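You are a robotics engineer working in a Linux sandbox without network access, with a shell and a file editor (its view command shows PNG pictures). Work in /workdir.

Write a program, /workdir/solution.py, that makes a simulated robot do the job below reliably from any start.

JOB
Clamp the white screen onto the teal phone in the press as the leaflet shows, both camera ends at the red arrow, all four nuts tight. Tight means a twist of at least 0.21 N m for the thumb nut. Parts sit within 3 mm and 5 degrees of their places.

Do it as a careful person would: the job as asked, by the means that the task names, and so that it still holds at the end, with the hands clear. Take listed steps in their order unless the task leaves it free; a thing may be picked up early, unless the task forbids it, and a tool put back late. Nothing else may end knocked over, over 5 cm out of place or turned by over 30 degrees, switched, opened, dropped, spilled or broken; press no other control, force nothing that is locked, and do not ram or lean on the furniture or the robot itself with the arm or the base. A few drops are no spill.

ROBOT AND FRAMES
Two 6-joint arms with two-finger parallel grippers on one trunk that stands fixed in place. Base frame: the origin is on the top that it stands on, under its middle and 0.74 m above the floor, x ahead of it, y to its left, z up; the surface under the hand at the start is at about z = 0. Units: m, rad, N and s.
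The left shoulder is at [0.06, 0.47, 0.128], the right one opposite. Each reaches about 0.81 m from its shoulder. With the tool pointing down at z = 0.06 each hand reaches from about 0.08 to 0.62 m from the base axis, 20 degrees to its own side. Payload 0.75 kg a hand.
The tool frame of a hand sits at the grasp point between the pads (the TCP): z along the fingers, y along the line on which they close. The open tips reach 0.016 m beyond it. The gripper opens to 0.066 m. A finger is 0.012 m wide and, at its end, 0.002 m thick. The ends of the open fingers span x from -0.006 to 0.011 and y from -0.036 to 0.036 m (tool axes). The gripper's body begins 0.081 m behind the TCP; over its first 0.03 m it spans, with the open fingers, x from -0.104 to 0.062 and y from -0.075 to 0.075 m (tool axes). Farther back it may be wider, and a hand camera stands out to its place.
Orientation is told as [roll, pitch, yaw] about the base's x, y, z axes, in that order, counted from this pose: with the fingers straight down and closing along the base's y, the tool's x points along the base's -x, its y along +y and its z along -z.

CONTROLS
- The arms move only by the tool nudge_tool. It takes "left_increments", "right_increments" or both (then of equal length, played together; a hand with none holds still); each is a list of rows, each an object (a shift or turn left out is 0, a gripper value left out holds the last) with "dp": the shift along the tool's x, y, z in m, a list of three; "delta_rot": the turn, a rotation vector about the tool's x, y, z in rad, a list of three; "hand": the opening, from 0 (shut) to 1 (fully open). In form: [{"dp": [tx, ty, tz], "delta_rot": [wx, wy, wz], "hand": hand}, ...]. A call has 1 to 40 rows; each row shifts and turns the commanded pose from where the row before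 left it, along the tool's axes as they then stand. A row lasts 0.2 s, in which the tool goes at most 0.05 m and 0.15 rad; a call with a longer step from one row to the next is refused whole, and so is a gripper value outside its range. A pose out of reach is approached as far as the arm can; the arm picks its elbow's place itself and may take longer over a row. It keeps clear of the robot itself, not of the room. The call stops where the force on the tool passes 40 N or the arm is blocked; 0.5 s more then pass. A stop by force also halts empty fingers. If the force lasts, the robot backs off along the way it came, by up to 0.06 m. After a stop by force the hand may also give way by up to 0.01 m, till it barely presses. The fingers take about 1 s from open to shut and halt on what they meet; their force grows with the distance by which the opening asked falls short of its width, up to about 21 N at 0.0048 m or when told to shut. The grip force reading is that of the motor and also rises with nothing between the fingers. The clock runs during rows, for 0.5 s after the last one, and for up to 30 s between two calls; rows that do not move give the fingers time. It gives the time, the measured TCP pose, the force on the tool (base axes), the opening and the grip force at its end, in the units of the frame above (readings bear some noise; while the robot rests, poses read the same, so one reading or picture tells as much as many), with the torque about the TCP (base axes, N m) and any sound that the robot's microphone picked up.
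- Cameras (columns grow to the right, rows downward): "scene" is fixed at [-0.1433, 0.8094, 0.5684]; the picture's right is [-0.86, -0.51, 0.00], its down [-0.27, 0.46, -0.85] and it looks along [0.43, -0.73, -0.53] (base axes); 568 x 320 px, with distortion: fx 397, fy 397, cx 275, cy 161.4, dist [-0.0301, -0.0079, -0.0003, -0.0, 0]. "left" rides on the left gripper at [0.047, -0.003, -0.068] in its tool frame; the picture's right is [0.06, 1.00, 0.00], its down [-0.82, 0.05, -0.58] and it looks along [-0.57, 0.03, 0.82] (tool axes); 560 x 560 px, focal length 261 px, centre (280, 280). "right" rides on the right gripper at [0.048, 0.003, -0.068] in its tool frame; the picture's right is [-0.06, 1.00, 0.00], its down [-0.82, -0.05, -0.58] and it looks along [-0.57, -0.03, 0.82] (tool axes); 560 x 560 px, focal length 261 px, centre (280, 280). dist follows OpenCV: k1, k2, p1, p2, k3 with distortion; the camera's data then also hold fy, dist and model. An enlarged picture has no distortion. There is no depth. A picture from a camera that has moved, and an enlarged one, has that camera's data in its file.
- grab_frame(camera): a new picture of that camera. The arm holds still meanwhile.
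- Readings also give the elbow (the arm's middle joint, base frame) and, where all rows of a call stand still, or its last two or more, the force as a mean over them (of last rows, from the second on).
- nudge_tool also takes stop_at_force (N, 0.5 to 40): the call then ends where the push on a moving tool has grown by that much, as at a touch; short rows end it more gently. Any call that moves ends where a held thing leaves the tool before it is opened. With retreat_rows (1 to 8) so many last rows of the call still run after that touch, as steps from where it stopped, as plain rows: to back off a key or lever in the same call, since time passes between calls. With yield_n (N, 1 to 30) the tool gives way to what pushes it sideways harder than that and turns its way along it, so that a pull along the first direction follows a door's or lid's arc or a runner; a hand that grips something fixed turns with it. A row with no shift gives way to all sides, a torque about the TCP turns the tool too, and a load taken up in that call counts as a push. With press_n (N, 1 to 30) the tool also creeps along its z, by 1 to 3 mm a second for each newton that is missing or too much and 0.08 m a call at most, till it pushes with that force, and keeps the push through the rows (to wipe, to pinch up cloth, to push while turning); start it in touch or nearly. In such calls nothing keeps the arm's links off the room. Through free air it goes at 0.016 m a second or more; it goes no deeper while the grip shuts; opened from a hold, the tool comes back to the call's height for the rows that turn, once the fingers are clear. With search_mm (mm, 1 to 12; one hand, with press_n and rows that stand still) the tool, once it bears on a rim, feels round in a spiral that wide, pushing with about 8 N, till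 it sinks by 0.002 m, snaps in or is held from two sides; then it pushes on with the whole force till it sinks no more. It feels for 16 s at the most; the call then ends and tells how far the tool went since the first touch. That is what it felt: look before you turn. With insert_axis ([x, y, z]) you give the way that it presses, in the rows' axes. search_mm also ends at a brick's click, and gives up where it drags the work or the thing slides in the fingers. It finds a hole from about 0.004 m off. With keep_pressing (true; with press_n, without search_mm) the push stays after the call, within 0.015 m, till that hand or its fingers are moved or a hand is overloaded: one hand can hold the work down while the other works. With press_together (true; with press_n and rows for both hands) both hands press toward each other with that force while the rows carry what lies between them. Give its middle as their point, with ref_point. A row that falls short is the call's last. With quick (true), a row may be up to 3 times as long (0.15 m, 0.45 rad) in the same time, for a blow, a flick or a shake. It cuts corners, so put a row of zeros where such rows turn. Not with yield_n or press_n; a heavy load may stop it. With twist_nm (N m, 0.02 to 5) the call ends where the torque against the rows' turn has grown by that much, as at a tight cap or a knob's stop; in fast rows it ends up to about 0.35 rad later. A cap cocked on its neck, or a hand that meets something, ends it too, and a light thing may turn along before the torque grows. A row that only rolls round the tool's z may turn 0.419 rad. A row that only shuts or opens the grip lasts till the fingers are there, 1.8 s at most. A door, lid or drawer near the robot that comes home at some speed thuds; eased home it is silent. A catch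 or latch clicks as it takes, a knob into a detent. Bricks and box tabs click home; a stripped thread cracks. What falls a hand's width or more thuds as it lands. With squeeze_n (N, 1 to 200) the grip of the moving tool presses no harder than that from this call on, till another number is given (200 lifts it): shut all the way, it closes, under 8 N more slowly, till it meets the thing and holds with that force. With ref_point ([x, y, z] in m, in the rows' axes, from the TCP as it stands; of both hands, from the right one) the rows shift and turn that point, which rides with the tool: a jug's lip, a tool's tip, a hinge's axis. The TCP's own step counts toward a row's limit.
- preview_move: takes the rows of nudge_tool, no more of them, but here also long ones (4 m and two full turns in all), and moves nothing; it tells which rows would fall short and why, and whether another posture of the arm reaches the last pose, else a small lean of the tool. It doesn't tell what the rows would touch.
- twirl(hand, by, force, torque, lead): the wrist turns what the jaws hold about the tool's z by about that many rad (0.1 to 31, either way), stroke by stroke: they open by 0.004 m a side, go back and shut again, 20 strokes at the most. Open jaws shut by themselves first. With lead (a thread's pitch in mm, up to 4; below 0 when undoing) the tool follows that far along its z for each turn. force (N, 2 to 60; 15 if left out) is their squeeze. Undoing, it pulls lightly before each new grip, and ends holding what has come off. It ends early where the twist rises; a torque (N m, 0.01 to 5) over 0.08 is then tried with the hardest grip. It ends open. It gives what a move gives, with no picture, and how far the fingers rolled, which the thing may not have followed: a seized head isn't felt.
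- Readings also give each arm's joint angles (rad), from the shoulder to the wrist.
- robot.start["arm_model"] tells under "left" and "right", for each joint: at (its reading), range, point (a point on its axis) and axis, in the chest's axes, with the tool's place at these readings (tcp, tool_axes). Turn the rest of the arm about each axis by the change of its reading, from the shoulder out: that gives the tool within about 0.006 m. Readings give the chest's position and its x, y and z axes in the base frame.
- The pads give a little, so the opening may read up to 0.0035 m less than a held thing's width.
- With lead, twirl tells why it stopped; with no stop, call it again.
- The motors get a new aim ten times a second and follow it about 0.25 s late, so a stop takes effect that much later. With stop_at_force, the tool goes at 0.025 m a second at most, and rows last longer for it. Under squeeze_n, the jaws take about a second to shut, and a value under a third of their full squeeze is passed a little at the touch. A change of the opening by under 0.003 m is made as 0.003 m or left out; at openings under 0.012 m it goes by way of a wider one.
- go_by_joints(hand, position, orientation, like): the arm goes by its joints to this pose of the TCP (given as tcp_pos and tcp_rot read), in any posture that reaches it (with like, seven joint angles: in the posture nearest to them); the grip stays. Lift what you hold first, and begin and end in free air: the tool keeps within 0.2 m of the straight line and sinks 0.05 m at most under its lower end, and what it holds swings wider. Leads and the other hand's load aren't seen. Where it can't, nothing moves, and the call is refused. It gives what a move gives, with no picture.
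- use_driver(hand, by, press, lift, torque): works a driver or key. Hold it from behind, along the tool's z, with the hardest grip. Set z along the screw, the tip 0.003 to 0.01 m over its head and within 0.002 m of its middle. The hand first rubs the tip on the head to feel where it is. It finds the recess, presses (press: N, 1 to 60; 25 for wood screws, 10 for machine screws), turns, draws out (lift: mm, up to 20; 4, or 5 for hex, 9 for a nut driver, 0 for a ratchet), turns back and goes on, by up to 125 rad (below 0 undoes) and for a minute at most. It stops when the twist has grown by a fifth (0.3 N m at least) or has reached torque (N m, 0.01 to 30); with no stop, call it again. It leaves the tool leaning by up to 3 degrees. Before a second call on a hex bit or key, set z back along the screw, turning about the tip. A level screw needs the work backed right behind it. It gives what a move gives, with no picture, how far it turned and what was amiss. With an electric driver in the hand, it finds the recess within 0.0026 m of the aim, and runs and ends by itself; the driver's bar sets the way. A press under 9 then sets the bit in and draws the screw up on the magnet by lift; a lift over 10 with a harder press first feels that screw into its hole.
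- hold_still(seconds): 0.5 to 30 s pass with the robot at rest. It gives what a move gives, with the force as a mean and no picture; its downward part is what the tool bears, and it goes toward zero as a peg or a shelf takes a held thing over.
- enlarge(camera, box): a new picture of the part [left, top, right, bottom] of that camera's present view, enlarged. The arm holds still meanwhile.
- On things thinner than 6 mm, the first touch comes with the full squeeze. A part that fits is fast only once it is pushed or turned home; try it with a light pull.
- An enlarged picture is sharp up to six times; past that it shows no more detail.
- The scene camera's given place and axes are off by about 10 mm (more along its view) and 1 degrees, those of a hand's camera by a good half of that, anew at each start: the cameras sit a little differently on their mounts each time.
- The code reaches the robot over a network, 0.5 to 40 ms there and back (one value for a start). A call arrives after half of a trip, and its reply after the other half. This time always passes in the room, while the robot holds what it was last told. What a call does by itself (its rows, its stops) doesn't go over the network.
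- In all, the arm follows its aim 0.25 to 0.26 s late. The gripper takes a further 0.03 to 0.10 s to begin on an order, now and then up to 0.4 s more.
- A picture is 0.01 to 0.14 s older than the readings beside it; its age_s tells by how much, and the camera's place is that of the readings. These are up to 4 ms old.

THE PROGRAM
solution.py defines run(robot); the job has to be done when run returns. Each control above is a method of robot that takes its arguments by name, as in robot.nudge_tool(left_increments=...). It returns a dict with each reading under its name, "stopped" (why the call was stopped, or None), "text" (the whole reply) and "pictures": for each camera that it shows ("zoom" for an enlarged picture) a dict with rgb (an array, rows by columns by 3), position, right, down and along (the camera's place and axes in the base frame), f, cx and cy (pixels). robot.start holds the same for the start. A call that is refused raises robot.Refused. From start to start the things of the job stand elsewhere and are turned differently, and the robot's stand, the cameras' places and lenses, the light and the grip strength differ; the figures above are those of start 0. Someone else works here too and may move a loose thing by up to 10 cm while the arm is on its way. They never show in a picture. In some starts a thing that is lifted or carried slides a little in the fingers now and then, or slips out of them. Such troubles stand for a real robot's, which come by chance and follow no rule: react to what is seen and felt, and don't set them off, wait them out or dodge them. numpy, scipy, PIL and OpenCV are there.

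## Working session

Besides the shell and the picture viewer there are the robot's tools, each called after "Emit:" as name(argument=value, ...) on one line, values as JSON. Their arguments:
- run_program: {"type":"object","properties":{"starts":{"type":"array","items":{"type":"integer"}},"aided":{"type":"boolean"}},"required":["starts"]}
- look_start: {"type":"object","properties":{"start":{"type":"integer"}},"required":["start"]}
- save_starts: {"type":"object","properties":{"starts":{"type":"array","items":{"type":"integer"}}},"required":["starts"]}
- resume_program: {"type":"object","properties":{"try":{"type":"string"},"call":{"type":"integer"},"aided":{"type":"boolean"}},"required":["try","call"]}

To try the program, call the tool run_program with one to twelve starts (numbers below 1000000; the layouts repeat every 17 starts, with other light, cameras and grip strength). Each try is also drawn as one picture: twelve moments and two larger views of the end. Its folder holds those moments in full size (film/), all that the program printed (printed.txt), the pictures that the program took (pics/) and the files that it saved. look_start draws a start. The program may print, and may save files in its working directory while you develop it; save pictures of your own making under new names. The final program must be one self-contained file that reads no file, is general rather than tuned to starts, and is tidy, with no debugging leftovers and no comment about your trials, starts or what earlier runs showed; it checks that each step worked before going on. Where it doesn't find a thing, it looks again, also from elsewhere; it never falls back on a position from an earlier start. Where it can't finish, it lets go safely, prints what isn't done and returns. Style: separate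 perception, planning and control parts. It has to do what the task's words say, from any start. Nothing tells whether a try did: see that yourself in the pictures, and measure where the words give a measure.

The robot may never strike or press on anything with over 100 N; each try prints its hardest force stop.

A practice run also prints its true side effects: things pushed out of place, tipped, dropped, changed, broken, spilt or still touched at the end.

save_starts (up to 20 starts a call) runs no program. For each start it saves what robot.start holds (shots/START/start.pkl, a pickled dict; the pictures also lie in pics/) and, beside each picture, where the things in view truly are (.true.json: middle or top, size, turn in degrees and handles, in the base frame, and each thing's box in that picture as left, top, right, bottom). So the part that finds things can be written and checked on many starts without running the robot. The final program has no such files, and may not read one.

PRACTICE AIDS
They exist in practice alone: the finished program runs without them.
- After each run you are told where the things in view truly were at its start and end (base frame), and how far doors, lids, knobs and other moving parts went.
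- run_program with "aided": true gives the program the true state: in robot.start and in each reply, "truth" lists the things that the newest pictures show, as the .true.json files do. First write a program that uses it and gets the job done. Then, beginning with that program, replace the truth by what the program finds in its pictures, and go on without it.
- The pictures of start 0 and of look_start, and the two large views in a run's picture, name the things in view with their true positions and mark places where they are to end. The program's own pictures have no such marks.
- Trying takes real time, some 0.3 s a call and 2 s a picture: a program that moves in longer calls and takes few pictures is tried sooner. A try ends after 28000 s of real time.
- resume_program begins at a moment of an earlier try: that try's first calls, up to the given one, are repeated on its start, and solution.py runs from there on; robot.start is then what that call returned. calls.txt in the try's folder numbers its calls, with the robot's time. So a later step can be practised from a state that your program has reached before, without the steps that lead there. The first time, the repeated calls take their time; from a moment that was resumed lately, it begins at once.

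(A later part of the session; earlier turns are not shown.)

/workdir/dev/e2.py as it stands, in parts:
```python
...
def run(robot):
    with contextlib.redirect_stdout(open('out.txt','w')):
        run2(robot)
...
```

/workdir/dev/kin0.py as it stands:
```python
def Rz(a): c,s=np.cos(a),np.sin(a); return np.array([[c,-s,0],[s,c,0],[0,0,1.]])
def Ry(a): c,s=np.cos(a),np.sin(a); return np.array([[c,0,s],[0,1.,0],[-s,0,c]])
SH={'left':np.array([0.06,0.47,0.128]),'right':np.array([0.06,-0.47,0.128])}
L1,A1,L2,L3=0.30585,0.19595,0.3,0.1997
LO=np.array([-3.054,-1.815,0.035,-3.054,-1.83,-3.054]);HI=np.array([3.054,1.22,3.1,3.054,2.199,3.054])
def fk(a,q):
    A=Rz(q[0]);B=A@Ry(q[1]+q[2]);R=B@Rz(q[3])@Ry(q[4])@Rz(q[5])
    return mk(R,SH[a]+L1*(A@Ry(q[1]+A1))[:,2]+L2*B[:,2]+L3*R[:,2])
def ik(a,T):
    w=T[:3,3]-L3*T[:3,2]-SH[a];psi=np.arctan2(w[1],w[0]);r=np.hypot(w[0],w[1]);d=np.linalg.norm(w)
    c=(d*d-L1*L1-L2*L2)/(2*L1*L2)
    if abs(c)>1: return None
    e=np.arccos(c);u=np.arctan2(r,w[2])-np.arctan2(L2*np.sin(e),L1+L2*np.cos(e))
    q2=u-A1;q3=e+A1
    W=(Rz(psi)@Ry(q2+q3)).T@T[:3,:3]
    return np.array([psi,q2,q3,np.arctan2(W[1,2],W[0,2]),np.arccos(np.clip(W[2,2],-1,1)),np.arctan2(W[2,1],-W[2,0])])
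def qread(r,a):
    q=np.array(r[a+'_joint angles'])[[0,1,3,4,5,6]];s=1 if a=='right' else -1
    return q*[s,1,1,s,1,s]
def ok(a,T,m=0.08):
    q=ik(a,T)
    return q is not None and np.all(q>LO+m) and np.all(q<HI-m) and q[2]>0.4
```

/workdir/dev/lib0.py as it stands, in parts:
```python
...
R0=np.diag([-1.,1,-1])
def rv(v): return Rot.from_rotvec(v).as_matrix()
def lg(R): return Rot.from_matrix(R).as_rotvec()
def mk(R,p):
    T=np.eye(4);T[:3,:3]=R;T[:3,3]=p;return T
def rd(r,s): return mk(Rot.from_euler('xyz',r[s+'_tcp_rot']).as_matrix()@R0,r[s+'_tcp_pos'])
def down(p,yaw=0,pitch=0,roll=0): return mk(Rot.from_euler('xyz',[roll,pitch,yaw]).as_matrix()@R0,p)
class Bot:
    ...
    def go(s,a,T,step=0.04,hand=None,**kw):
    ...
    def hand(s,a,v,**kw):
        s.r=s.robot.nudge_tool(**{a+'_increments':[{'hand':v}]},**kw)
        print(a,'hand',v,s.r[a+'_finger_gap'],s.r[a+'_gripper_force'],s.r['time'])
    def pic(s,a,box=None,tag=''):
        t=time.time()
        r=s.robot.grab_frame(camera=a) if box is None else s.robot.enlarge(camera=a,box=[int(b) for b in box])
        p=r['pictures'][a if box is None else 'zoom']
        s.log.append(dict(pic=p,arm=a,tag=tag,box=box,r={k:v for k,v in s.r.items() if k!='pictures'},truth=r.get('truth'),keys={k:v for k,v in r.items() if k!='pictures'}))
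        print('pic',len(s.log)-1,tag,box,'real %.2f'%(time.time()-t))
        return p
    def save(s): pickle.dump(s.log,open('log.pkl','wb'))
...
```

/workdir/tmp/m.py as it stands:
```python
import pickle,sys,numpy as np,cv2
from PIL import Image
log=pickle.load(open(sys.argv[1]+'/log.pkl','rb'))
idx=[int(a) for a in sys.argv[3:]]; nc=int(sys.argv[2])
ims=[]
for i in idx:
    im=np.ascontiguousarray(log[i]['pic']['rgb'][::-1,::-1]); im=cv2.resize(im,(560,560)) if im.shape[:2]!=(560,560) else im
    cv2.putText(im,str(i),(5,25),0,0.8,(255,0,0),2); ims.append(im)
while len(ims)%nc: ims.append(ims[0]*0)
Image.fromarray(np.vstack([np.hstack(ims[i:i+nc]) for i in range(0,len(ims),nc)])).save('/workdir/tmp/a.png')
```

View /workdir/tmp/a.png

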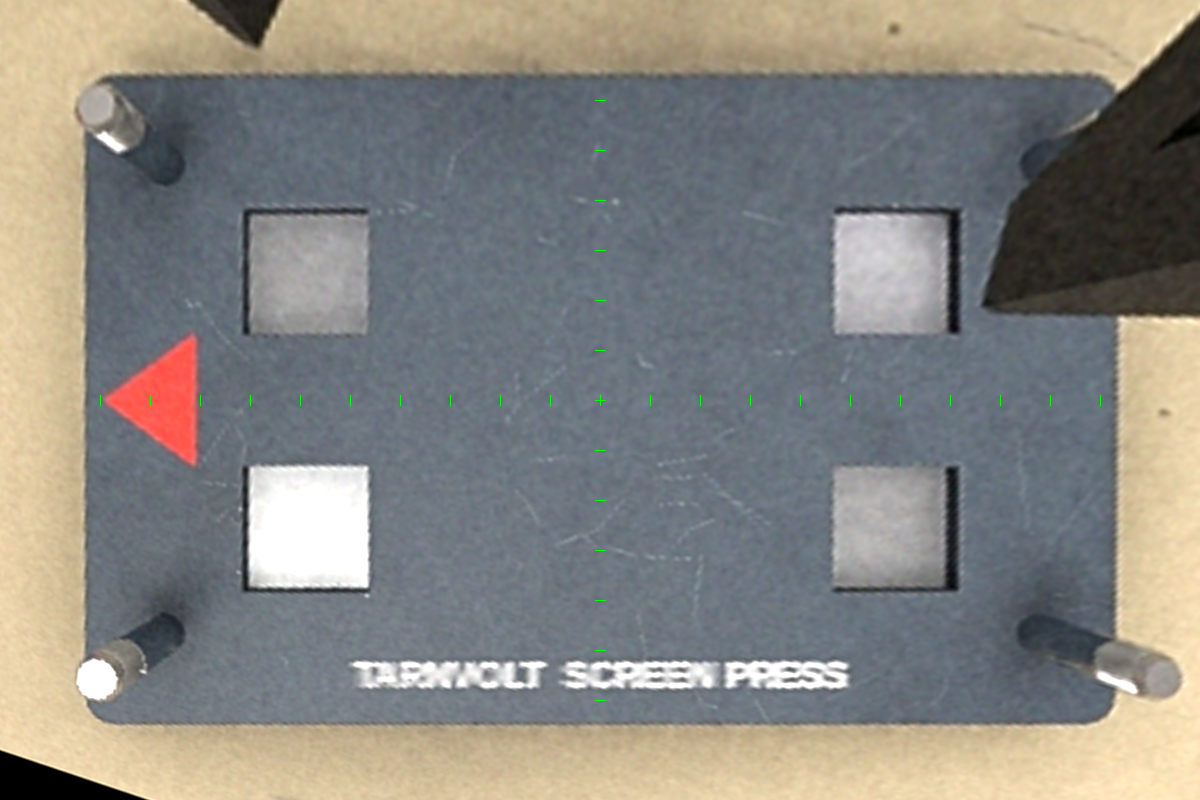

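```bash
cd /workdir; cat > dev/vis0.py <<'E'
from scipy.spatial import ConvexHull
from scipy import ndimage
inv=np.linalg.inv
def ap(T,P): return P@T[:3,:3].T+T[:3,3]
def tw(x): return mk(rv(x[3:]),x[:3])
def rrect(hx,hy,r,n=5):
    return np.array([[sx*(hx-r)+r*np.cos(a),sy*(hy-r)+r*np.sin(a)] for k,(sx,sy) in enumerate([(1,1),(-1,1),(-1,-1),(1,-1)]) for a in np.linspace(k,k+1,n)*np.pi/2])
class Shape:
    def __init__(s): s.P=[];s.D=[];s.G=[];s.solids=[];s.rods=[]
    def line(s,a,b,n,g=0,m=0.08):
        a,b=np.array(a,float),np.array(b,float)
        for t in np.linspace(m,1-m,n): s.P.append(a+(b-a)*t);s.D.append((b-a)/np.linalg.norm(b-a));s.G.append(g)
    def loop(s,xy,z,n,g=0,m=0.08):
        for i in range(len(xy)): s.line([*xy[i-1],z],[*xy[i],z],n,g,m)
    def ring(s,x,y,z,r,n,g=0):
        for a in np.arange(n)*2*np.pi/n: s.P.append([x+r*np.cos(a),y+r*np.sin(a),z]);s.D.append([-np.sin(a),np.cos(a),0]);s.G.append(g)
    def solid(s,pts):
        e=ConvexHull(pts).equations;_,i=np.unique(e.round(6),axis=0,return_index=True);s.solids.append(e[np.sort(i)])
    def prism(s,xy,z0,z1): s.solid([[*p,z] for p in xy for z in(z0,z1)])
    def rod(s,x,y,r,z0,z1,n,g=0): s.rods.append((x,y,r,z0,z1,n,g))
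    def samples(s,eye):
        P,D,G=[np.array(s.P).reshape(-1,3)],[np.array(s.D).reshape(-1,3)],[np.array(s.G)]
        for x,y,r,z0,z1,n,g in s.rods:
            d=eye[:2]-[x,y];a=np.arctan2(d[1],d[0]);b=np.arccos(min(1,r/np.hypot(*d)))
            for t in(a+b,a-b):
                P.append(np.c_[np.full(n,x+r*np.cos(t)),np.full(n,y+r*np.sin(t)),np.linspace(z0,z1,n)]);D.append(np.tile([0,0,1.],(n,1)));G.append(np.full(n,g))
        return np.vstack(P),np.vstack(D),np.concatenate(G)
def hidden(solids,eye,P,grow):
    out=np.zeros(len(P),bool)
    for e in solids:
        a=e[:,:3]@eye+e[:,3]-grow;b=P@e[:,:3].T+e[:,3]-grow
        t=a/np.where(abs(a-b)<1e-12,1e-12,a-b)
        lo=np.where((a>0)&(b<=0),t,0).max(1);hi=np.where((a<=0)&(b>0),t,1).min(1)
        out|=(lo<hi)&~((a>0)&(b>0)).any(1)
    return out
class View:
    def __init__(s,p):
        s.rgb=p['rgb'];s.f=p['f'];s.c=np.array([p['cx'],p['cy']])-0.5
        u,_,v=np.linalg.svd(np.c_[p['right'],p['down'],p['along']]);s.T=mk(u@v,p['position'])
        s.im=cv2.GaussianBlur(np.sqrt(s.rgb.astype(np.float32)+4)*16,(0,0),0.7)
        s.mask=None
    def proj(s,X): return X[...,:2]/X[...,2:]*s.f+s.c
    def geo(s,Tco,P,D):
        X=ap(Tco,P);u=s.proj(X);t=s.proj(X+1e-4*D@Tco[:3,:3].T)-u;t/=np.linalg.norm(t,axis=1,keepdims=True)+1e-12
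        return X,u,np.c_[-t[:,1],t[:,0]]
    def profile(s,u,n,R):
        k=np.arange(-R-1,R+2,dtype=np.float32);t=np.c_[n[:,1],-n[:,0]];acc=0
        for o in(-1.5,-.5,.5,1.5):
            q=((u+o*t)[:,None]+k[None,:,None]*n[:,None]).astype(np.float32)
            acc=acc+cv2.remap(s.im,q[...,0],q[...,1],cv2.INTER_LINEAR,borderMode=cv2.BORDER_REPLICATE)
        return np.linalg.norm(acc[:,2:]-acc[:,:-2],axis=2)/8/1.732
    def match(s,u,n,R,lo=1.5):
        g=s.profile(u,n,R+1);k=np.arange(-R,R+1);c=g[:,1:-1]
        pk=(c>=g[:,:-2])&(c>g[:,2:])&(c>lo)
        w=pk*np.sqrt(np.minimum(c,12))*np.exp(-(k/(0.8*R+.5))**2)
        j=w.argmax(1);i=np.arange(len(u));a,b,c=g[i,j],g[i,j+1],g[i,j+2]
        return k[j]+0.5*(a-c)/np.minimum(a-2*b+c,-1e-6),w.max(1)>0,b
    def visible(s,sh,Tco,occl=()):
        eye=inv(Tco)[:3,3];P,D,G=sh.samples(eye);X=ap(Tco,P);u=s.proj(X);h,w=s.rgb.shape[:2]
        ok=(X[:,2]>0.01)&(u[:,0]>3)&(u[:,1]>3)&(u[:,0]<w-4)&(u[:,1]<h-4)&~hidden(sh.solids,eye,P,-1e-4)
        for o,T,g in occl: Ti=inv(T);ok&=~hidden(o.solids,Ti[:3,3],ap(Ti,X),g)
        if s.mask is not None: ok[ok]=~s.mask[u[ok,1].astype(int),u[ok,0].astype(int)]
        return P[ok],D[ok],G[ok]
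def jac(v,Tco,P,n):
    X=ap(Tco,P);a=np.c_[n,-(n*X[:,:2]).sum(1)/X[:,2]]*v.f/X[:,2:];a=a@Tco[:3,:3]
    return np.c_[a,np.cross(P,a)]
def fit(v,sh,Tco,Rs=(12,8,5,3,2,2),occl=(),prior=None):
    for R in Rs:
        P,D,G=v.visible(sh,Tco,occl);X,u,n=v.geo(Tco,P,D);d,ok,g=v.match(u,n,R);m=u+d[:,None]*n
        for it in range(4):
            r=((m-v.proj(ap(Tco,P)))*n).sum(1);w=ok/(1+(r/(0.3+0.12*R))**2)**2;J=jac(v,Tco,P,n)
            H=J.T@(J*w[:,None]);x=np.linalg.solve(H+np.diag(prior if prior is not None else [1e3]*3+[10]*3),J.T@(w*r));Tco=Tco@tw(x)
    r=((m-v.proj(ap(Tco,P)))*n).sum(1)
    return Tco,dict(P=P,G=G,m=m,n=n,r=r,w=w,ok=ok,H=H,inl=np.mean(ok&(abs(r)<0.7)))
def draw(v,items,S=2,flip=True):
    im=cv2.resize(v.rgb,None,fx=S,fy=S,interpolation=cv2.INTER_CUBIC)
    for sh,T in items:
        P,D,G=v.visible(sh,T)
        for u in v.proj(ap(T,P)): cv2.circle(im,tuple((((u+.5)*S-.5)*8).astype(int)),8,(0,255,0),-1,cv2.LINE_AA,3)
    return np.ascontiguousarray(im[::-1,::-1]) if flip else im
def base_shape(p):
    s=Shape();hx,hy,top,px,py,ph,pd,sx,sy,sr,st,tr,a0,a1,aw=np.array(p)*1e-3
    r=0.007
    for z,g in((top,0),):
        for k in(1,-1): s.line([-hx+r,k*hy,z],[hx-r,k*hy,z],40,g,0.01);s.line([k*hx,-hy+r,z],[k*hx,hy-r,z],25,g,0.01)
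    s.prism(rrect(hx,hy,r),0,top-pd)
    for i in(1,-1):
        for j in(1,-1):
            sq=np.array([[1,1],[-1,1],[-1,-1],[1,-1]])*ph+[i*px,j*py];s.loop(sq,top,8,1,0.15);s.loop(sq,top-pd,8,2,0.2)
            s.rod(i*sx,j*sy,sr,top+0.004,st-0.004,8,3);s.ring(i*sx,j*sy,st,tr,10,4)
            s.prism([[i*sx+sr*np.cos(a),j*sy+sr*np.sin(a)] for a in np.arange(8)*np.pi/4],top,st-0.001)
    for x0,x1,y0,y1 in[(-hx,hx,py+ph,hy),(-hx,hx,-hy,-py-ph),(-hx,hx,ph-py,py-ph),(-hx,-px-ph,-hy,hy),(px+ph,hx,-hy,hy),(ph-px,px-ph,-hy,hy)]:
        s.prism([[x0,y0],[x1,y0],[x1,y1],[x0,y1]],0,top)
    s.loop([[-a0,0],[-a1,aw],[-a1,-aw]],top,7,5,0.15)
    return s
BP=np.array([102,64,16,58.5,25.5,12.4,5,87,46,4,56,3,98,80,13.])
def darkmask(v):
    g=cv2.GaussianBlur(v.rgb.max(2),(0,0),1.5);m=cv2.morphologyEx((g<52).astype(np.uint8),cv2.MORPH_OPEN,np.ones((7,7)))
    return cv2.dilate(m,np.ones((11,11)))>0
def coarse(v,sh,Tco,span=0.13):
    im=cv2.GaussianBlur(v.im,(0,0),1.5);gx=cv2.Sobel(im,-1,1,0)/8;gy=cv2.Sobel(im,-1,0,1)/8
    if v.mask is not None: gx[v.mask]=0;gy[v.mask]=0
    P,D,G=v.visible(sh,Tco);k=np.isin(G,(0,1,5));P,D=P[k],D[k];best=(-1,)
    X,u,n=v.geo(Tco,P,D);h,w=im.shape[:2]
    for roll in np.linspace(-.08,.08,5):
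      for sc in(.95,1,1.05):
        Tr=mk(Rz(roll),[0,0,0])@Tco;Tr[:3,3]*=sc;X=ap(Tr,P)
        for a in np.arange(-span,span,.012):
            Rs=Rot.from_rotvec([[a,b,0] for b in np.arange(-span,span,.012)]).as_matrix()
            u=v.proj(np.einsum('kij,nj->kni',Rs,X)).round().astype(int);x=u[...,0].clip(0,w-1);y=u[...,1].clip(0,h-1)
            sco=np.minimum(np.linalg.norm(gx[y,x]*n[:,:1]+gy[y,x]*n[:,1:],axis=2),12).sum(1);j=sco.argmax()
            if sco[j]>best[0]: best=(sco[j],mk(Rs[j],[0,0,0])@Tr)
    return best[1]
E
cat > tmp/a3.py <<'E'
for f in('lib0','kin0','vis0'): exec(open(f'/workdir/dev/{f}.py').read())
sh=base_shape(BP);out=[]
for run in('runs/005_start9','runs/005_start7'):
    log=pickle.load(open(run+'/log.pkl','rb'));t=[t for l in log for t in l['truth'] if t['name']=='press base'][0]
    Tb=mk(Rz(np.radians(t['yaw'])),[*t['centre'][:2],0])
    for i,l in enumerate(log):
        v=View(l['pic']);v.mask=darkmask(v)
        T,I=fit(v,sh,coarse(v,sh,inv(v.T)@Tb))
        out.append((run,i,T,I['inl'],Tb))
        if i==0 and run[-1]=='9': Image.fromarray(draw(v,[(sh,T)])[400:,100:]).save('tmp/a.png')
print(np.round([o[3] for o in out],2));pickle.dump(out,open('tmp/fits.pkl','wb'))
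E
time python3 tmp/a3.py
```

```text
[0.76 0.77 0.7  0.76 0.75 0.74 0.74 0.78 0.7  0.85 0.68 0.75 0.7  0.79 0.74 0.73 0.77 0.72 0.76 0.79 0.82 0.77 0.7  0.75 0.69 0.7  0.87 0.78 0.82 0.77 0.79
 0.8  0.78 0.86 0.72 0.78 0.56 0.75 0.69 0.74 0.71 0.79 0.76 0.5  0.77 0.71 0.75 0.71 0.46 0.76 0.43 0.43 0.4  0.74 0.8  0.76 0.68 0.75 0.77 0.72 0.74 0.81
 0.87 0.75 0.8  0.73 0.77 0.72 0.55 0.78 0.7  0.76 0.77 0.68 0.73 0.73 0.81 0.74 0.73 0.76 0.75 0.73 0.59 0.7  0.7  0.66 0.67 0.76 0.79 0.67 0.75 0.7  0.72
 0.68 0.74 0.76 0.77 0.71 0.75 0.77 0.74 0.83 0.72 0.72 0.69 0.68 0.8  0.75 0.75 0.67 0.77 0.72 0.73 0.79 0.79 0.72 0.68 0.63 0.71 0.81 0.77 0.81 0.79 0.77
 0.77 0.75 0.79 0.82 0.78 0.67 0.73 0.71 0.63 0.72 0.75 0.72 0.79 0.73 0.74 0.73 0.7  0.75 0.74 0.76]
real	0m39.940s
user	0m39.432s
sys	0m0.617s
```

View /workdir/tmp/a.png

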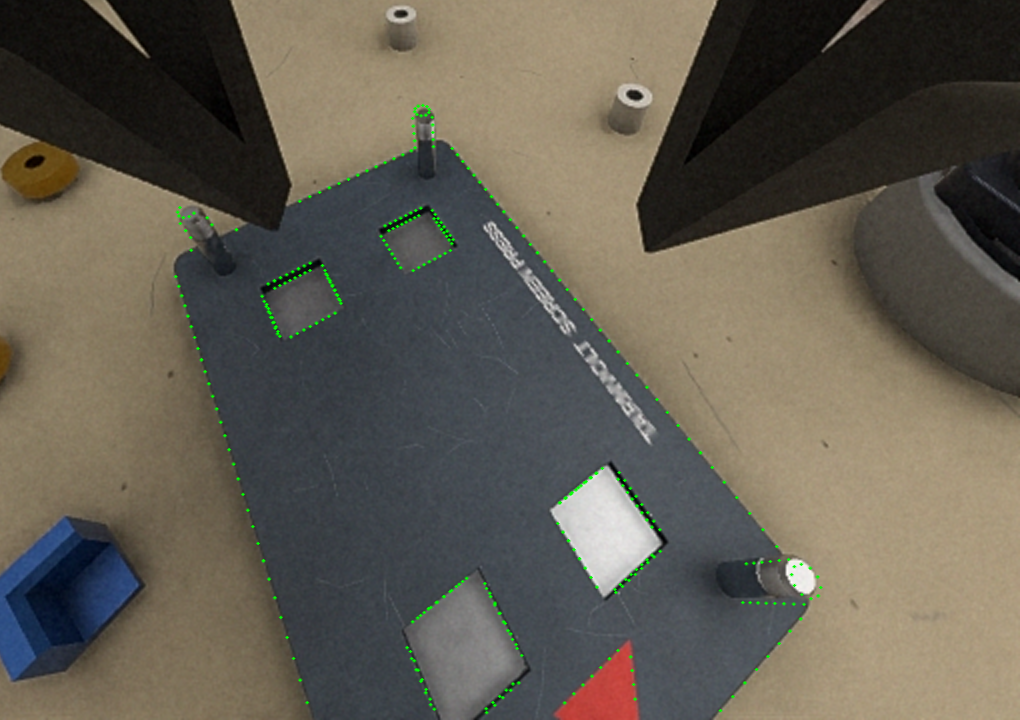

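```bash
cd /workdir; cat > dev/bundle.py <<'E'
def bundle(fn,p,free,views,Ts,its=(4,3,2,2,2),lens=False,quiet=False,prior=None):
    p=np.array(p,float);L=np.zeros(4);Ts=list(Ts)
    for R in its:
        sh=fn(p);shs=[]
        for k in free: q=p.copy();q[k]+=0.01;shs.append(fn(q))
        nf=len(free)+(3 if lens else 0);S=np.zeros((nf,nf));b=np.zeros(nf);keep=[];st=[];allr=[];allg=[]
        for i,v in enumerate(views):
            Ts[i],I=fit(v,sh,Ts[i],Rs=(R,),prior=prior);T=Ts[i];eye=inv(T)[:3,3];P0=sh.samples(eye)[0]
            from scipy.spatial import cKDTree
            idx=cKDTree(P0).query(I['P'])[1];n=I['n'];u=v.proj(ap(T,P0[idx]))
            Jp=[((v.proj(ap(T,s2.samples(eye)[0][idx]))-u)*n).sum(1)/0.01 for s2 in shs]
            if lens: Jp+=[((u-v.c)*n).sum(1),n[:,0]*v.f/260,n[:,1]*v.f/260]
            Jp=np.array(Jp).T;J=jac(v,T,P0[idx],n);w=I['w'][:,None];r=I['r']
            A=J.T@(J*w)+np.diag(prior if prior is not None else [1e3]*3+[10]*3);B=J.T@(Jp*w);K=np.linalg.solve(A,B)
            S+=Jp.T@(Jp*w)-B.T@K;b+=Jp.T@(w[:,0]*r)-K.T@(J.T@(w[:,0]*r));keep.append(K);st.append(I['inl']);allr.append(np.where(I['ok'],r,9));allg.append(I['G'])
        x=np.linalg.solve(S+np.eye(nf)*1e-2,b);p[free]+=x[:len(free)]
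        for i,v in enumerate(views):
            Ts[i]=Ts[i]@tw(-keep[i]@x)
            if lens: v.c=v.c+x[-2:]*v.f/260;v.f*=1+x[-3]
        if lens: L[:3]+=x[-3:]
    allr=np.concatenate(allr);allg=np.concatenate(allg)
    if not quiet: print(p.round(2),L.round(4),'inl %.2f'%np.mean(st),{int(g):(round(float(np.mean(abs(allr[allg==g])<.7)),2),round(float(np.median(abs(allr[allg==g]))),2)) for g in np.unique(allg)})
    return p,Ts
E
cat > tmp/a4.py <<'E'
for f in('lib0','kin0','vis0','bundle'): exec(open(f'/workdir/dev/{f}.py').read())
F=pickle.load(open('tmp/fits.pkl','rb'));logs={r:pickle.load(open(r+'/log.pkl','rb')) for r in('runs/005_start9','runs/005_start7')}
for k in range(4):
    f=[o for o in F[36*k:36*k+36] if o[3]>0.65];V=[View(logs[o[0]][o[1]]['pic']) for o in f]
    for v in V: v.mask=darkmask(v)
    p,Ts=bundle(base_shape,BP,[1,3,4,5,6,7,8,9,10,11,12,13,14],V,[o[2] for o in f],its=(4,3,3,2,2,2,2),lens=True)
E
time python3 tmp/a4.py
```

```text
[102.    64.04  16.    58.36  25.37  12.35   5.66  86.15  46.1    3.95  54.39   2.99  98.53  79.9   13.49] [-0.0001 -0.0235  0.02    0.    ] inl 0.87 {0: (0.95, 0.07), 1: (0.81, 0.19), 2: (0.94, 0.14), 3: (0.65, 0.34), 4: (0.83, 0.19), 5: (1.0, 0.1)}
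[102.    64.04  16.    58.33  25.31  12.34   5.58  86.11  46.01   3.92  54.57   2.98  98.77  79.88  13.83] [-0.0005 -0.1038  0.1599  0.    ] inl 0.85 {0: (0.95, 0.07), 1: (0.8, 0.18), 2: (0.96, 0.11), 3: (0.61, 0.42), 4: (0.82, 0.21), 5: (0.96, 0.14)}
[102.    63.98  16.    58.37  25.35  12.43   5.56  86.19  46.12   3.88  54.48   3.02  98.83  79.81  13.75] [-0.0006 -0.0295 -0.2118  0.    ] inl 0.83 {0: (0.95, 0.09), 1: (0.77, 0.23), 2: (0.92, 0.13), 3: (0.52, 0.66), 4: (0.8, 0.25), 5: (0.97, 0.16)}
[102.    64.04  16.    58.32  25.33  12.29   5.53  86.1   46.06   3.9   54.61   3.02  98.54  79.83  13.53] [-0.0003 -0.0725  0.0361  0.    ] inl 0.84 {0: (0.97, 0.07), 1: (0.74, 0.22), 2: (0.93, 0.13), 3: (0.56, 0.56), 4: (0.86, 0.23), 5: (1.0, 0.11)}
real	0m11.638s
user	0m11.336s
sys	0m0.491s
```

```bash
cd /workdir; cat >> dev/vis0.py <<'E'
BP=np.array([102,64,17.5,58.35,25.35,12.35,5.6,86.1,46.05,3.95,56,3,98.7,79.85,13.65])
E
cat > tmp/a5.py <<'E'
for f in('lib0','kin0','vis0','bundle'): exec(open(f'/workdir/dev/{f}.py').read())
F=pickle.load(open('tmp/fits.pkl','rb'));logs={r:pickle.load(open(r+'/log.pkl','rb')) for r in('runs/005_start9','runs/005_start7')}
sh=base_shape(BP);out=[]
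for k in range(4):
    o2=[]
    for o in F[36*k:36*k+36]:
        l=logs[o[0]][o[1]];v=View(l['pic']);v.mask=darkmask(v);T,I=fit(v,sh,o[2]@tw(np.array([0,0,-.0015,0,0,0])),Rs=(3,2,2))
        if I['inl']>0.74: o2.append(dict(arm=l['arm'],Tco=T,H=I['H'],Tc=v.T,Tt=rd(l['r'],l['arm']),cmd=l['cmd'],Tb=o[4],q=qread(l['r'],l['arm']),F=l['r'][l['arm']+'_mean force'],i=o[1]))
    out.append(o2)
pickle.dump(out,open('tmp/poses.pkl','wb'))
for k in(0,1):
  for d in out[k][:12]:
    Tc=d['Tb']@inv(d['Tco']);M=inv(d['Tt'])@d['Tc'];Tt=Tc@inv(M);E=inv(d['Tt'])@Tt
    print(d['i'],'q',ik(d['arm'],d['Tt']).round(2),'tool dp',(E[:3,3]*1e3).round(1),'dr',np.degrees(lg(E[:3,:3])).round(2),'world',((Tt[:3,3]-d['Tt'][:3,3])*1e3).round(1),np.degrees(lg(Tt[:3,:3]@d['Tt'][:3,:3].T)).round(2))
E
time python3 tmp/a5.py
```

```text
0 q [-1.23  0.73  0.76 -0.05  1.63  0.82] tool dp [ 0.  -1.5 -4.1] dr [-0.38 -1.7   0.51] world [-1.2  0.9  4.2] [-1.7   0.45 -0.45]
1 q [-1.13  0.86  0.5  -0.18  1.86 -0.94] tool dp [ 5.6 -2.4 -3.8] dr [1.24 0.08 0.73] world [-5.2 -1.1  4.9] [-1.3   0.37 -0.49]
2 q [-1.12  0.7   0.61 -0.18  1.77 -1.82] tool dp [ 6.5 -0.6 -4.2] dr [0.44 1.12 0.62] world [-4.1 -3.8  5.3] [-1.1   0.56 -0.55]
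3 q [-1.2   0.69  0.89 -0.04  1.48 -1.19] tool dp [ 6.1 -2.8 -4.5] dr [1.1  0.38 0.37] world [-6.1 -2.3  4.8] [-1.1   0.37 -0.4 ]
4 q [-1.27  0.73  0.54 -0.03  1.81 -2.16] tool dp [ 6.4  0.8 -4.7] dr [0.1  1.27 0.64] world [-4.6 -4.2  5. ] [-1.05  0.69 -0.67]
5 q [-1.23  0.71  0.78 -0.05  1.71 -1.38] tool dp [ 6.3 -1.3 -4.1] dr [0.99 0.66 0.57] world [-5.8 -2.4  4.4] [-1.11  0.53 -0.48]
6 q [-1.24  0.74  0.74 -0.02  1.66 -0.82] tool dp [ 5.1 -3.2 -4.2] dr [ 1.2  -0.15  0.54] world [-5.9 -0.8  4.3] [-1.17  0.35 -0.52]
7 q [-1.02  0.41  1.09 -0.28  1.59  1.1 ] tool dp [ 0.1 -0.5 -4.2] dr [-0.71 -1.36  0.59] world [0.5 1.1 4.1] [-1.62  0.05 -0.27]
8 q [-1.26  0.6   0.81 -0.01  1.65 -0.06] tool dp [ 2.7 -2.9 -4.3] dr [ 0.85 -1.22  0.5 ] world [-3.7  1.9  4.1] [-1.43  0.32 -0.55]
9 q [-1.31  0.95  0.39  0.09  1.86  1.85] tool dp [ 0.6  1.9 -4.4] dr [-1.58 -0.76  0.66] world [ 0.3 -2.3  4.3] [-1.53  0.81 -0.7 ]
10 q [-1.2   0.74  0.78 -0.04  1.66  0.1 ] tool dp [ 2.4 -2.9 -4.1] dr [ 0.69 -1.37  0.53] world [-3.2  1.4  4.3] [-1.53  0.31 -0.45]
11 q [-1.13  0.36  1.26 -0.19  1.41  0.95] tool dp [ 0.7 -1.1 -3.7] dr [-0.53 -1.75  0.34] world [-0.1  1.8  3.5] [-1.82  0.31 -0.18]
37 q [ 1.16  0.09  1.51 -0.03  1.49  0.84] tool dp [2.  9.7 5.4] dr [ 1.38 -4.87 -6.19] world [-4.7  8.8 -5.4] [-0.06 -5.26  6.02]
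38 q [1.09 0.21 1.31 0.15 1.6  1.09] tool dp [4.3 9.4 8.1] dr [ 0.6  -4.97 -5.77] world [-5.3 10.  -6.7] [ 0.11 -5.46  5.34]
39 q [ 1.07  0.42  1.05  0.11  1.81 -0.7 ] tool dp [-1.6  1.7  7.7] dr [ 4.14  0.15 -5.05] world [-3.3  0.7 -7.3] [ 1.58 -3.72  5.13]
40 q [ 0.98  0.25  1.27  0.19  1.66 -1.38] tool dp [ 1.9 -1.5  8.3] dr [ 2.45  2.25 -5.59] world [ 0.9  0.4 -8.6] [ 1.17 -3.73  5.2 ]
41 q [ 1.22  0.38  1.33 -0.06  1.43  0.75] tool dp [ 1.3 10.5  4.9] dr [ 1.82 -4.67 -6.34] world [-5.7  8.6 -5.4] [ 0.18 -4.86  6.46]
42 q [1.12 0.43 1.19 0.13 1.6  1.2 ] tool dp [ 4.7 10.5  8.2] dr [ 0.39 -5.03 -5.72] world [-5.2 10.7 -7.6] [ 0.14 -4.91  5.83]
44 q [1.16 0.13 1.76 0.01 1.01 0.17] tool dp [-0.4  8.6  5.9] dr [ 2.88 -3.13 -7.75] world [-6.4  6.3 -5.2] [ 0.39 -5.75  6.7 ]
45 q [1.2  0.48 1.02 0.   1.7  2.02] tool dp [10.9  8.9  5.9] dr [-2.53 -3.68 -5.38] world [-1.1 13.6 -6.7] [-0.84 -4.01  5.66]
46 q [ 1.19  0.45  1.21 -0.07  1.57  1.32] tool dp [ 6.  11.   4.8] dr [-0.32 -5.03 -5.86] world [-4.4 11.1 -6.2] [-0.49 -4.36  6.37]
47 q [ 1.11  0.38  1.18  0.02  1.73 -0.31] tool dp [-2.2  4.2  6.1] dr [ 4.52 -1.34 -5.34] world [-4.4  2.  -6. ] [ 1.13 -3.98  5.8 ]
49 q [ 1.02  0.37  1.26  0.13  1.51 -1.79] tool dp [ 3.5 -2.7  6.9] dr [ 0.86  2.83 -6.1 ] world [ 3.4  2.  -7.2] [ 0.52 -3.39  5.85]
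53 q [ 1.3   0.41  1.08 -0.21  1.79 -0.77] tool dp [-3.3 -0.1  2.2] dr [ 4.12  0.43 -5.14] world [-0.9  2.5 -3. ] [ 0.56 -2.79  5.96]
real	0m3.215s
user	0m3.239s
sys	0m0.234s
```

```bash
cd /workdir; cat > tmp/a6.py <<'E'
for f in('lib0','kin0','vis0'): exec(open(f'/workdir/dev/{f}.py').read())
from scipy.optimize import least_squares
out=pickle.load(open('tmp/poses.pkl','rb'))
def nominal(D):
    M=[inv(d['Tt'])@d['Tc'] for d in D];return mk(Rot.from_matrix([m[:3,:3] for m in M]).mean().as_matrix(),np.mean([m[:3,3] for m in M],0))
def grav(a,q):
    def U(q):
        A=Rz(q[0]);B=A@Ry(q[1]+q[2]);R=B@Rz(q[3])@Ry(q[4])@Rz(q[5]);e=L1*(A@Ry(q[1]+A1))[2,2];w=e+L2*B[2,2]
        return 9.81*(0.8*e*0.7+0.8*(e+0.55*L2*B[2,2])+0.9*(w+0.09*R[2,2]))
    return np.array([-(U(q+1e-5*e)-U(q))/1e-5 for e in np.eye(6)])
for k,D in enumerate(out):
    M0=nominal(D);a=D[0]['arm']
    if k<2: print(M0.round(5))
    for src in('tcp','cam'):
      for d in D: d['qq']=ik(a,d['Tt'] if src=='tcp' else d['Tc']@inv(M0));d['g']=grav(a,d['qq']);d['e']=ik(a,d['cmd'])-d['qq'];d['e']=d['e']
      em=np.mean([d['e'] for d in D],0)
      for mode in(0,1,2,3):
        def res(x):
            r=[];Tb=D[0]['Tb']@tw(np.r_[x[12:14],0,0,0,x[14]])
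            for d in D:
                q=d['qq']+x[:6]+(x[15:21]*d['g'] if mode>=1 else 0)+(x[21:27]*(d['e']-em) if mode==2 else 0)
                T=(tw(x[27:33]) if mode==3 else np.eye(4))@fk(a,q)
                E=inv(T@M0@tw(x[6:12]))@Tb@inv(d['Tco']);E=M0@E@inv(M0);r.append(np.r_[E[:3,3]*1e3,lg(E[:3,:3])*300])
            return np.r_[np.ravel(r),x[:6]/.1,x[6:9]/.01,x[9:12]/.02,x[12:14]/.0004,x[14]/.005,x[15:21]/.05,x[21:27]/1,x[27:]/.05]
        s=least_squares(res,np.zeros(33),x_scale=0.01);r=s.fun[:6*len(D)].reshape(-1,6);x=s.x
        print(k,src,mode,'rms mm',r[:,:3].std(0).round(2),'deg',np.degrees(r[:,3:].std(0)/300).round(2),'off',np.degrees(x[:6]).round(2),*(('\n      mount',(x[6:9]*1e3).round(1),np.degrees(x[9:12]).round(2),'g',np.degrees(x[15:21]).round(2),x[21:27].round(2),x[27:].round(3)) if src=='cam' and mode>0 else()))
E
time python3 tmp/a6.py
```

```text
[[ 0.0607 -0.8163 -0.5745  0.0471]
 [ 0.9981  0.0502  0.0343 -0.0023]
 [ 0.0008 -0.5755  0.8178 -0.0679]
 [ 0.      0.      0.      1.    ]]
0 tcp 0 rms mm [0.41 0.35 0.43] deg [0.09 0.12 0.07] off [ 0.19 -0.54  0.31 -1.1  -0.89  0.25]
0 tcp 1 rms mm [0.36 0.34 0.4 ] deg [0.1  0.11 0.07] off [ 0.2  -0.69  1.23 -1.15 -0.85  0.2 ]
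0 tcp 2 rms mm [0.35 0.33 0.39] deg [0.09 0.11 0.07] off [ 0.2  -0.66  1.01 -1.14 -0.84  0.2 ]
0 tcp 3 rms mm [0.24 0.27 0.37] deg [0.08 0.1  0.05] off [-0.21 -0.68  0.04 -0.77 -0.8   0.18]
0 cam 0 rms mm [0.39 0.39 0.42] deg [0.07 0.11 0.06] off [ 0.06 -0.6   0.33 -1.   -0.84  0.22]
0 cam 1 rms mm [0.35 0.37 0.39] deg [0.08 0.1  0.05] off [ 0.07 -0.73  1.47 -1.05 -0.81  0.18] 
      mount [-0.2 -3.3 -1.7] [-0.14  0.19  0.14] g [ 0.    0.01 -0.28  0.5   0.43  0.  ] [0. 0. 0. 0. 0. 0.] [0. 0. 0. 0. 0. 0.]
0 cam 2 rms mm [0.33 0.36 0.37] deg [0.08 0.1  0.05] off [ 0.07 -0.71  1.18 -1.04 -0.81  0.17] 
      mount [-0.3 -3.3 -1.7] [-0.14  0.19  0.14] g [ 0.    0.   -0.21  0.44  0.41  0.  ] [0.   0.01 0.02 0.09 0.01 0.05] [0. 0. 0. 0. 0. 0.]
0 cam 3 rms mm [0.22 0.29 0.35] deg [0.07 0.09 0.04] off [-0.23 -0.65  0.11 -0.69 -0.8   0.19] 
      mount [-0.2 -2.1 -3.1] [-0.14  0.2   0.16] g [-0.    0.01 -0.05 -0.08  0.18  0.  ] [-0.  0. -0. -0.  0.  0.] [-0.     0.003 -0.001  0.003  0.007 -0.001]
[[-0.0592 -0.8172 -0.5733  0.0471]
 [ 0.9982 -0.0487 -0.0336  0.0028]
 [-0.0004 -0.5742  0.8187 -0.068 ]
 [ 0.      0.      0.      1.    ]]
1 tcp 0 rms mm [0.27 0.33 0.33] deg [0.11 0.08 0.06] off [ 1.9   0.23  0.07 -3.55 -1.88 -4.59]
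1 tcp 1 rms mm [0.27 0.33 0.3 ] deg [0.09 0.07 0.06] off [ 1.9  -0.1  -1.94 -3.55 -1.88 -4.58]
1 tcp 2 rms mm [0.27 0.33 0.3 ] deg [0.09 0.07 0.05] off [ 1.9  -0.09 -1.87 -3.55 -1.9  -4.57]
1 tcp 3 rms mm [0.21 0.27 0.25] deg [0.08 0.06 0.05] off [ 0.81 -0.27 -0.42 -3.38 -1.72 -4.77]
1 cam 0 rms mm [0.25 0.3  0.34] deg [0.11 0.07 0.04] off [ 1.92  0.18  0.04 -3.58 -1.88 -4.6 ]
1 cam 1 rms mm [0.26 0.29 0.31] deg [0.09 0.06 0.04] off [ 1.92 -0.14 -1.72 -3.59 -1.88 -4.58] 
      mount [ 3.7 -7.9  1. ] [-1.05 -0.13 -0.36] g [-0.    0.04  0.45 -0.04 -0.41  0.  ] [0. 0. 0. 0. 0. 0.] [0. 0. 0. 0. 0. 0.]
1 cam 2 rms mm [0.26 0.29 0.31] deg [0.09 0.06 0.04] off [ 1.92 -0.13 -1.63 -3.59 -1.9  -4.57] 
      mount [ 3.7 -7.9  0.9] [-1.05 -0.13 -0.37] g [ 0.    0.04  0.43 -0.04 -0.41 -0.  ] [-0.08 -0.   -0.02  0.01  0.    0.02] [0. 0. 0. 0. 0. 0.]
1 cam 3 rms mm [0.18 0.23 0.26] deg [0.08 0.05 0.03] off [ 0.81 -0.23 -0.23 -3.36 -1.73 -4.76] 
      mount [ 3.6 -7.1 -0.3] [-1.05 -0.1  -0.35] g [-0.    0.02  0.05 -0.19 -0.35 -0.  ] [ 0.  0.  0. -0. -0.  0.] [-0.007  0.003 -0.005 -0.004 -0.003  0.   ]
2 tcp 0 rms mm [0.47 0.58 0.51] deg [0.13 0.09 0.06] off [ 0.01 -0.65  0.78 -1.3  -1.83  2.18]
2 tcp 1 rms mm [0.45 0.58 0.29] deg [0.12 0.11 0.06] off [ 0.02 -1.18  2.1  -1.31 -1.85  2.23]
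2 tcp 2 rms mm [0.43 0.58 0.3 ] deg [0.12 0.11 0.06] off [ 0.02 -1.17  2.19 -1.31 -1.86  2.23]
2 tcp 3 rms mm [0.29 0.45 0.26] deg [0.12 0.09 0.05] off [ 0.13 -0.27  0.58 -1.12 -1.66  2.24]
2 cam 0 rms mm [0.53 0.65 0.6 ] deg [0.12 0.09 0.05] off [ 0.   -0.75  0.88 -1.32 -1.77  2.17]
2 cam 1 rms mm [0.5  0.64 0.33] deg [0.12 0.1  0.05] off [ 0.01 -1.35  2.7  -1.34 -1.81  2.23] 
      mount [ 2.5 -2.6  6. ] [-0.13  0.13  0.17] g [-0.    0.05 -0.41  0.32  0.1   0.  ] [0. 0. 0. 0. 0. 0.] [0. 0. 0. 0. 0. 0.]
2 cam 2 rms mm [0.49 0.63 0.33] deg [0.12 0.1  0.05] off [ 0.02 -1.32  2.98 -1.34 -1.81  2.23] 
      mount [ 2.4 -2.6  6. ] [-0.13  0.13  0.17] g [ 0.    0.05 -0.49  0.33  0.17 -0.  ] [ 0.06 -0.   -0.03  0.08 -0.02  0.03] [0. 0. 0. 0. 0. 0.]
2 cam 3 rms mm [0.27 0.47 0.24] deg [0.11 0.08 0.03] off [ 0.11 -0.19  0.72 -1.09 -1.65  2.24] 
      mount [ 2.4 -1.9  5.2] [-0.12  0.15  0.18] g [ 0.    0.02 -0.1   0.28  0.09 -0.  ] [-0.  0. -0. -0.  0.  0.] [-0.003  0.     0.004 -0.008  0.001  0.002]
3 tcp 0 rms mm [0.39 0.48 0.48] deg [0.1  0.09 0.05] off [ 1.21  0.78 -0.5  -3.59  0.46  1.76]
3 tcp 1 rms mm [0.37 0.46 0.43] deg [0.11 0.08 0.05] off [ 1.21  0.72 -2.94 -3.59  0.48  1.79]
3 tcp 2 rms mm [0.36 0.48 0.42] deg [0.1  0.08 0.04] off [ 1.21  0.71 -2.83 -3.59  0.47  1.79]
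3 tcp 3 rms mm [0.25 0.36 0.26] deg [0.09 0.07 0.05] off [ 0.68  0.47 -0.39 -3.32  0.51  1.78]
3 cam 0 rms mm [0.4  0.48 0.48] deg [0.1  0.09 0.03] off [ 1.2   0.77 -0.55 -3.53  0.51  1.73]
3 cam 1 rms mm [0.38 0.46 0.44] deg [0.11 0.08 0.03] off [ 1.2   0.75 -2.65 -3.53  0.52  1.76] 
      mount [  1.    1.4 -13.5] [-0.11 -0.46 -0.25] g [-0.    0.01  0.52 -0.38 -0.38  0.  ] [0. 0. 0. 0. 0. 0.] [0. 0. 0. 0. 0. 0.]
3 cam 2 rms mm [0.38 0.48 0.41] deg [0.1  0.08 0.03] off [ 1.2   0.74 -2.36 -3.53  0.51  1.76] 
      mount [  1.    1.4 -13.6] [-0.11 -0.46 -0.25] g [-0.    0.01  0.45 -0.37 -0.31 -0.  ] [-0.02 -0.01 -0.04  0.06 -0.01  0.02] [0. 0. 0. 0. 0. 0.]
3 cam 3 rms mm [0.29 0.35 0.27] deg [0.09 0.07 0.04] off [ 0.66  0.54 -0.18 -3.28  0.52  1.74] 
      mount [  1.    0.3 -12. ] [-0.09 -0.45 -0.24] g [ 0.    0.04  0.06  0.48  0.07 -0.  ] [ 0. -0.  0.  0. -0. -0.] [-0.001  0.005  0.003  0.009 -0.01   0.003]
real	0m24.619s
user	0m24.581s
sys	0m0.047s
```

```bash
cd /workdir; cat > dev/e3.py <<'E'
import io,contextlib
def run(robot):
    with contextlib.redirect_stdout(open('out.txt','w')):
        run2(robot)
def run2(robot):
    b=Bot(robot); S=robot.start; rec=[]
    b.go('left',down([0.3,0.35,0.2],-0.3))
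    a='right'
    for P,yaw in(([0.33,-0.02,0.09],1.0),([0.25,-0.25,0.07],0.0)):
        T=down(P,yaw);b.go(a,down(np.add(P,[0,0,0.05]),yaw));b.go(a,T);q=ik(a,T);st=np.array([2,5,4,2,3,3])*1e-3
        for d in [1]*5+[-1]*14+[1]*14+[-.25]*8+[-2]*5+[-0.2]*6+[0.2]*4:
            q=q+d*st;b.go(a,fk(a,q));m0=ik(a,rd(b.r,a));r=robot.hold_still(seconds=0.5);m1=ik(a,rd(r,a))
            rec.append((q.copy(),m0,m1,r[a+'_mean force'],r[a+'_ft_torque']))
    pickle.dump(rec,open('rec.pkl','wb'))
    # fingers
    for a,P in(('right',[0.2,-0.33,0.12]),('left',[0.45,0.5,0.10])):
        b.go(a,down(P,0,0.45))
        for h in(1,0.75,0.5,0.3,0):
            b.hand(a,h);b.r=robot.hold_still(seconds=0.5);b.pic(a,tag='finger');b.pic(a,[140,140,420,420],tag='fingerz')
        b.hand(a,1)
    # one gripper seen by the other
    b.go('left',down([0.3,0.16,0.13],-1.57,0))
    b.go('left',mk(Rz(-1.57)@Ry(-0.6)@R0,[0.3,0.1,0.14]))
    for yaw in(0,1.57):
        b.go('right',down([0.3,-0.12,0.13],yaw));b.r=robot.hold_still(seconds=0.5);b.pic('left',tag='other');b.pic('left',[170,190,390,410],tag='other')
    b.save()
E
cat dev/lib0.py dev/kin0.py dev/e3.py > solution.py
```

```text
(no output)
```

Emit:
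run_program(starts=[9])

```text
start 9: the program ran to its end; ended at 237 s after 283 calls; force stops 0; side effects: none; picture: runs/006_start9/film.png
truly, at the start (base frame, m): press base middle [0.236, -0.051, 0.028], turned -83.0 degrees; silicone pad middle [0.254, 0.173, 0.013], turned -67.0 degrees; teal phone body middle [0.196, 0.312, 0.014], turned -67.0 degrees; screen bezel middle [0.335, 0.208, 0.012], turned -67.0 degrees; white touch screen middle [0.277, 0.346, 0.012], turned -67.0 degrees; yellow cushion middle [0.416, 0.242, 0.014], turned -67.0 degrees; corner block middle [0.188, -0.478, 0.012], turned -65.0 degrees; spacer sleeve middle [0.084, -0.143, 0.011], turned -140.0 degrees; corner block middle [0.307, -0.241, 0.012], turned -64.0 degrees; spacer sleeve middle [0.169, -0.258, 0.011], turned -45.0 degrees; corner block middle [0.351, -0.048, 0.012], turned -64.0 degrees; spacer sleeve middle [0.488, -0.138, 0.011], turned -130.0 degrees; corner block middle [0.293, -0.289, 0.012], turned -143.0 degrees; spacer sleeve middle [0.272, -0.455, 0.011], turned 175.0 degrees; pressure plate middle [0.47, -0.29, 0.02], turned -90.0 degrees; thumb nut middle [0.388, -0.135, 0.008], turned -144.0 degrees
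truly, at the end (base frame, m): press base middle [0.236, -0.051, 0.028], turned -83.0 degrees; silicone pad middle [0.254, 0.173, 0.013], turned -67.0 degrees; teal phone body middle [0.196, 0.312, 0.014], turned -67.0 degrees; screen bezel middle [0.335, 0.208, 0.012], turned -67.0 degrees; white touch screen middle [0.277, 0.346, 0.012], turned -67.0 degrees; yellow cushion middle [0.416, 0.242, 0.014], turned -67.0 degrees; corner block middle [0.188, -0.478, 0.012], turned -65.0 degrees; spacer sleeve middle [0.084, -0.143, 0.011], turned -140.0 degrees; corner block middle [0.307, -0.241, 0.012], turned -64.0 degrees; spacer sleeve middle [0.169, -0.258, 0.011], turned -45.0 degrees; corner block middle [0.351, -0.048, 0.012], turned -64.0 degrees; spacer sleeve middle [0.488, -0.138, 0.011], turned -130.0 degrees; corner block middle [0.293, -0.289, 0.012], turned -143.0 degrees; spacer sleeve middle [0.272, -0.455, 0.011], turned 175.0 degrees; pressure plate middle [0.47, -0.29, 0.02], turned -90.0 degrees; thumb nut middle [0.388, -0.135, 0.008], turned -144.0 degrees
```

```bash
cd /workdir; python3 -c "import matplotlib" ; cat > tmp/plot.py <<'E'
import numpy as np,cv2
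def plot(series,W=560,H=260,title=''):
    im=np.full((H,W,3),255,np.uint8);al=np.concatenate([np.asarray(s,float) for s in series]);lo,hi=np.nanmin(al),np.nanmax(al);hi+=1e-9
    for s,c in zip(series,[(0,0,0),(255,0,0),(0,150,0),(0,0,255),(200,120,0),(150,0,150)]):
        p=np.c_[10+np.arange(len(s))*(W-20)/max(1,len(s)-1),H-10-(np.asarray(s)-lo)/(hi-lo)*(H-35)].astype(np.int32)
        cv2.polylines(im,[p],False,c,1,cv2.LINE_AA)
        for q in p: cv2.circle(im,tuple(q),2,c,-1)
    cv2.putText(im,f'{title} [{lo:.1f},{hi:.1f}]',(5,15),0,0.5,(0,0,0));return im
E
cat > tmp/a7.py <<'E'
exec(open('/workdir/dev/lib0.py').read());exec(open('tmp/plot.py').read())
rec=pickle.load(open('runs/006_start9/rec.pkl','rb'));n=len(rec)//2;cols=[]
for R in(rec[:n],rec[n:]):
    c,m0,m1=[np.array([r[k] for r in R])*1e3 for k in range(3)]
    cols.append(np.vstack([plot([c[:,j]-c[0,j],m0[:,j]-c[0,j],m1[:,j]-c[0,j]],700,230,f'j{j+1}') for j in range(6)]))
    print(np.sqrt(((m1-m0)**2).mean(0)))
Image.fromarray(np.hstack(cols)).save('tmp/b.png')
E
python3 tmp/a7.py; python3 tmp/m.py runs/006_start9 4 0 4 8 9 20 21 22 23
```

```text
[0.6055 1.3354 1.8893 0.6586 1.9072 0.8061]
[0.9149 1.331  0.9429 1.0567 1.0786 1.8509]Traceback (most recent call last):
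  File "<string>", line 1, in <module>
    import matplotlib
ModuleNotFoundError: No module named 'matplotlib'
```

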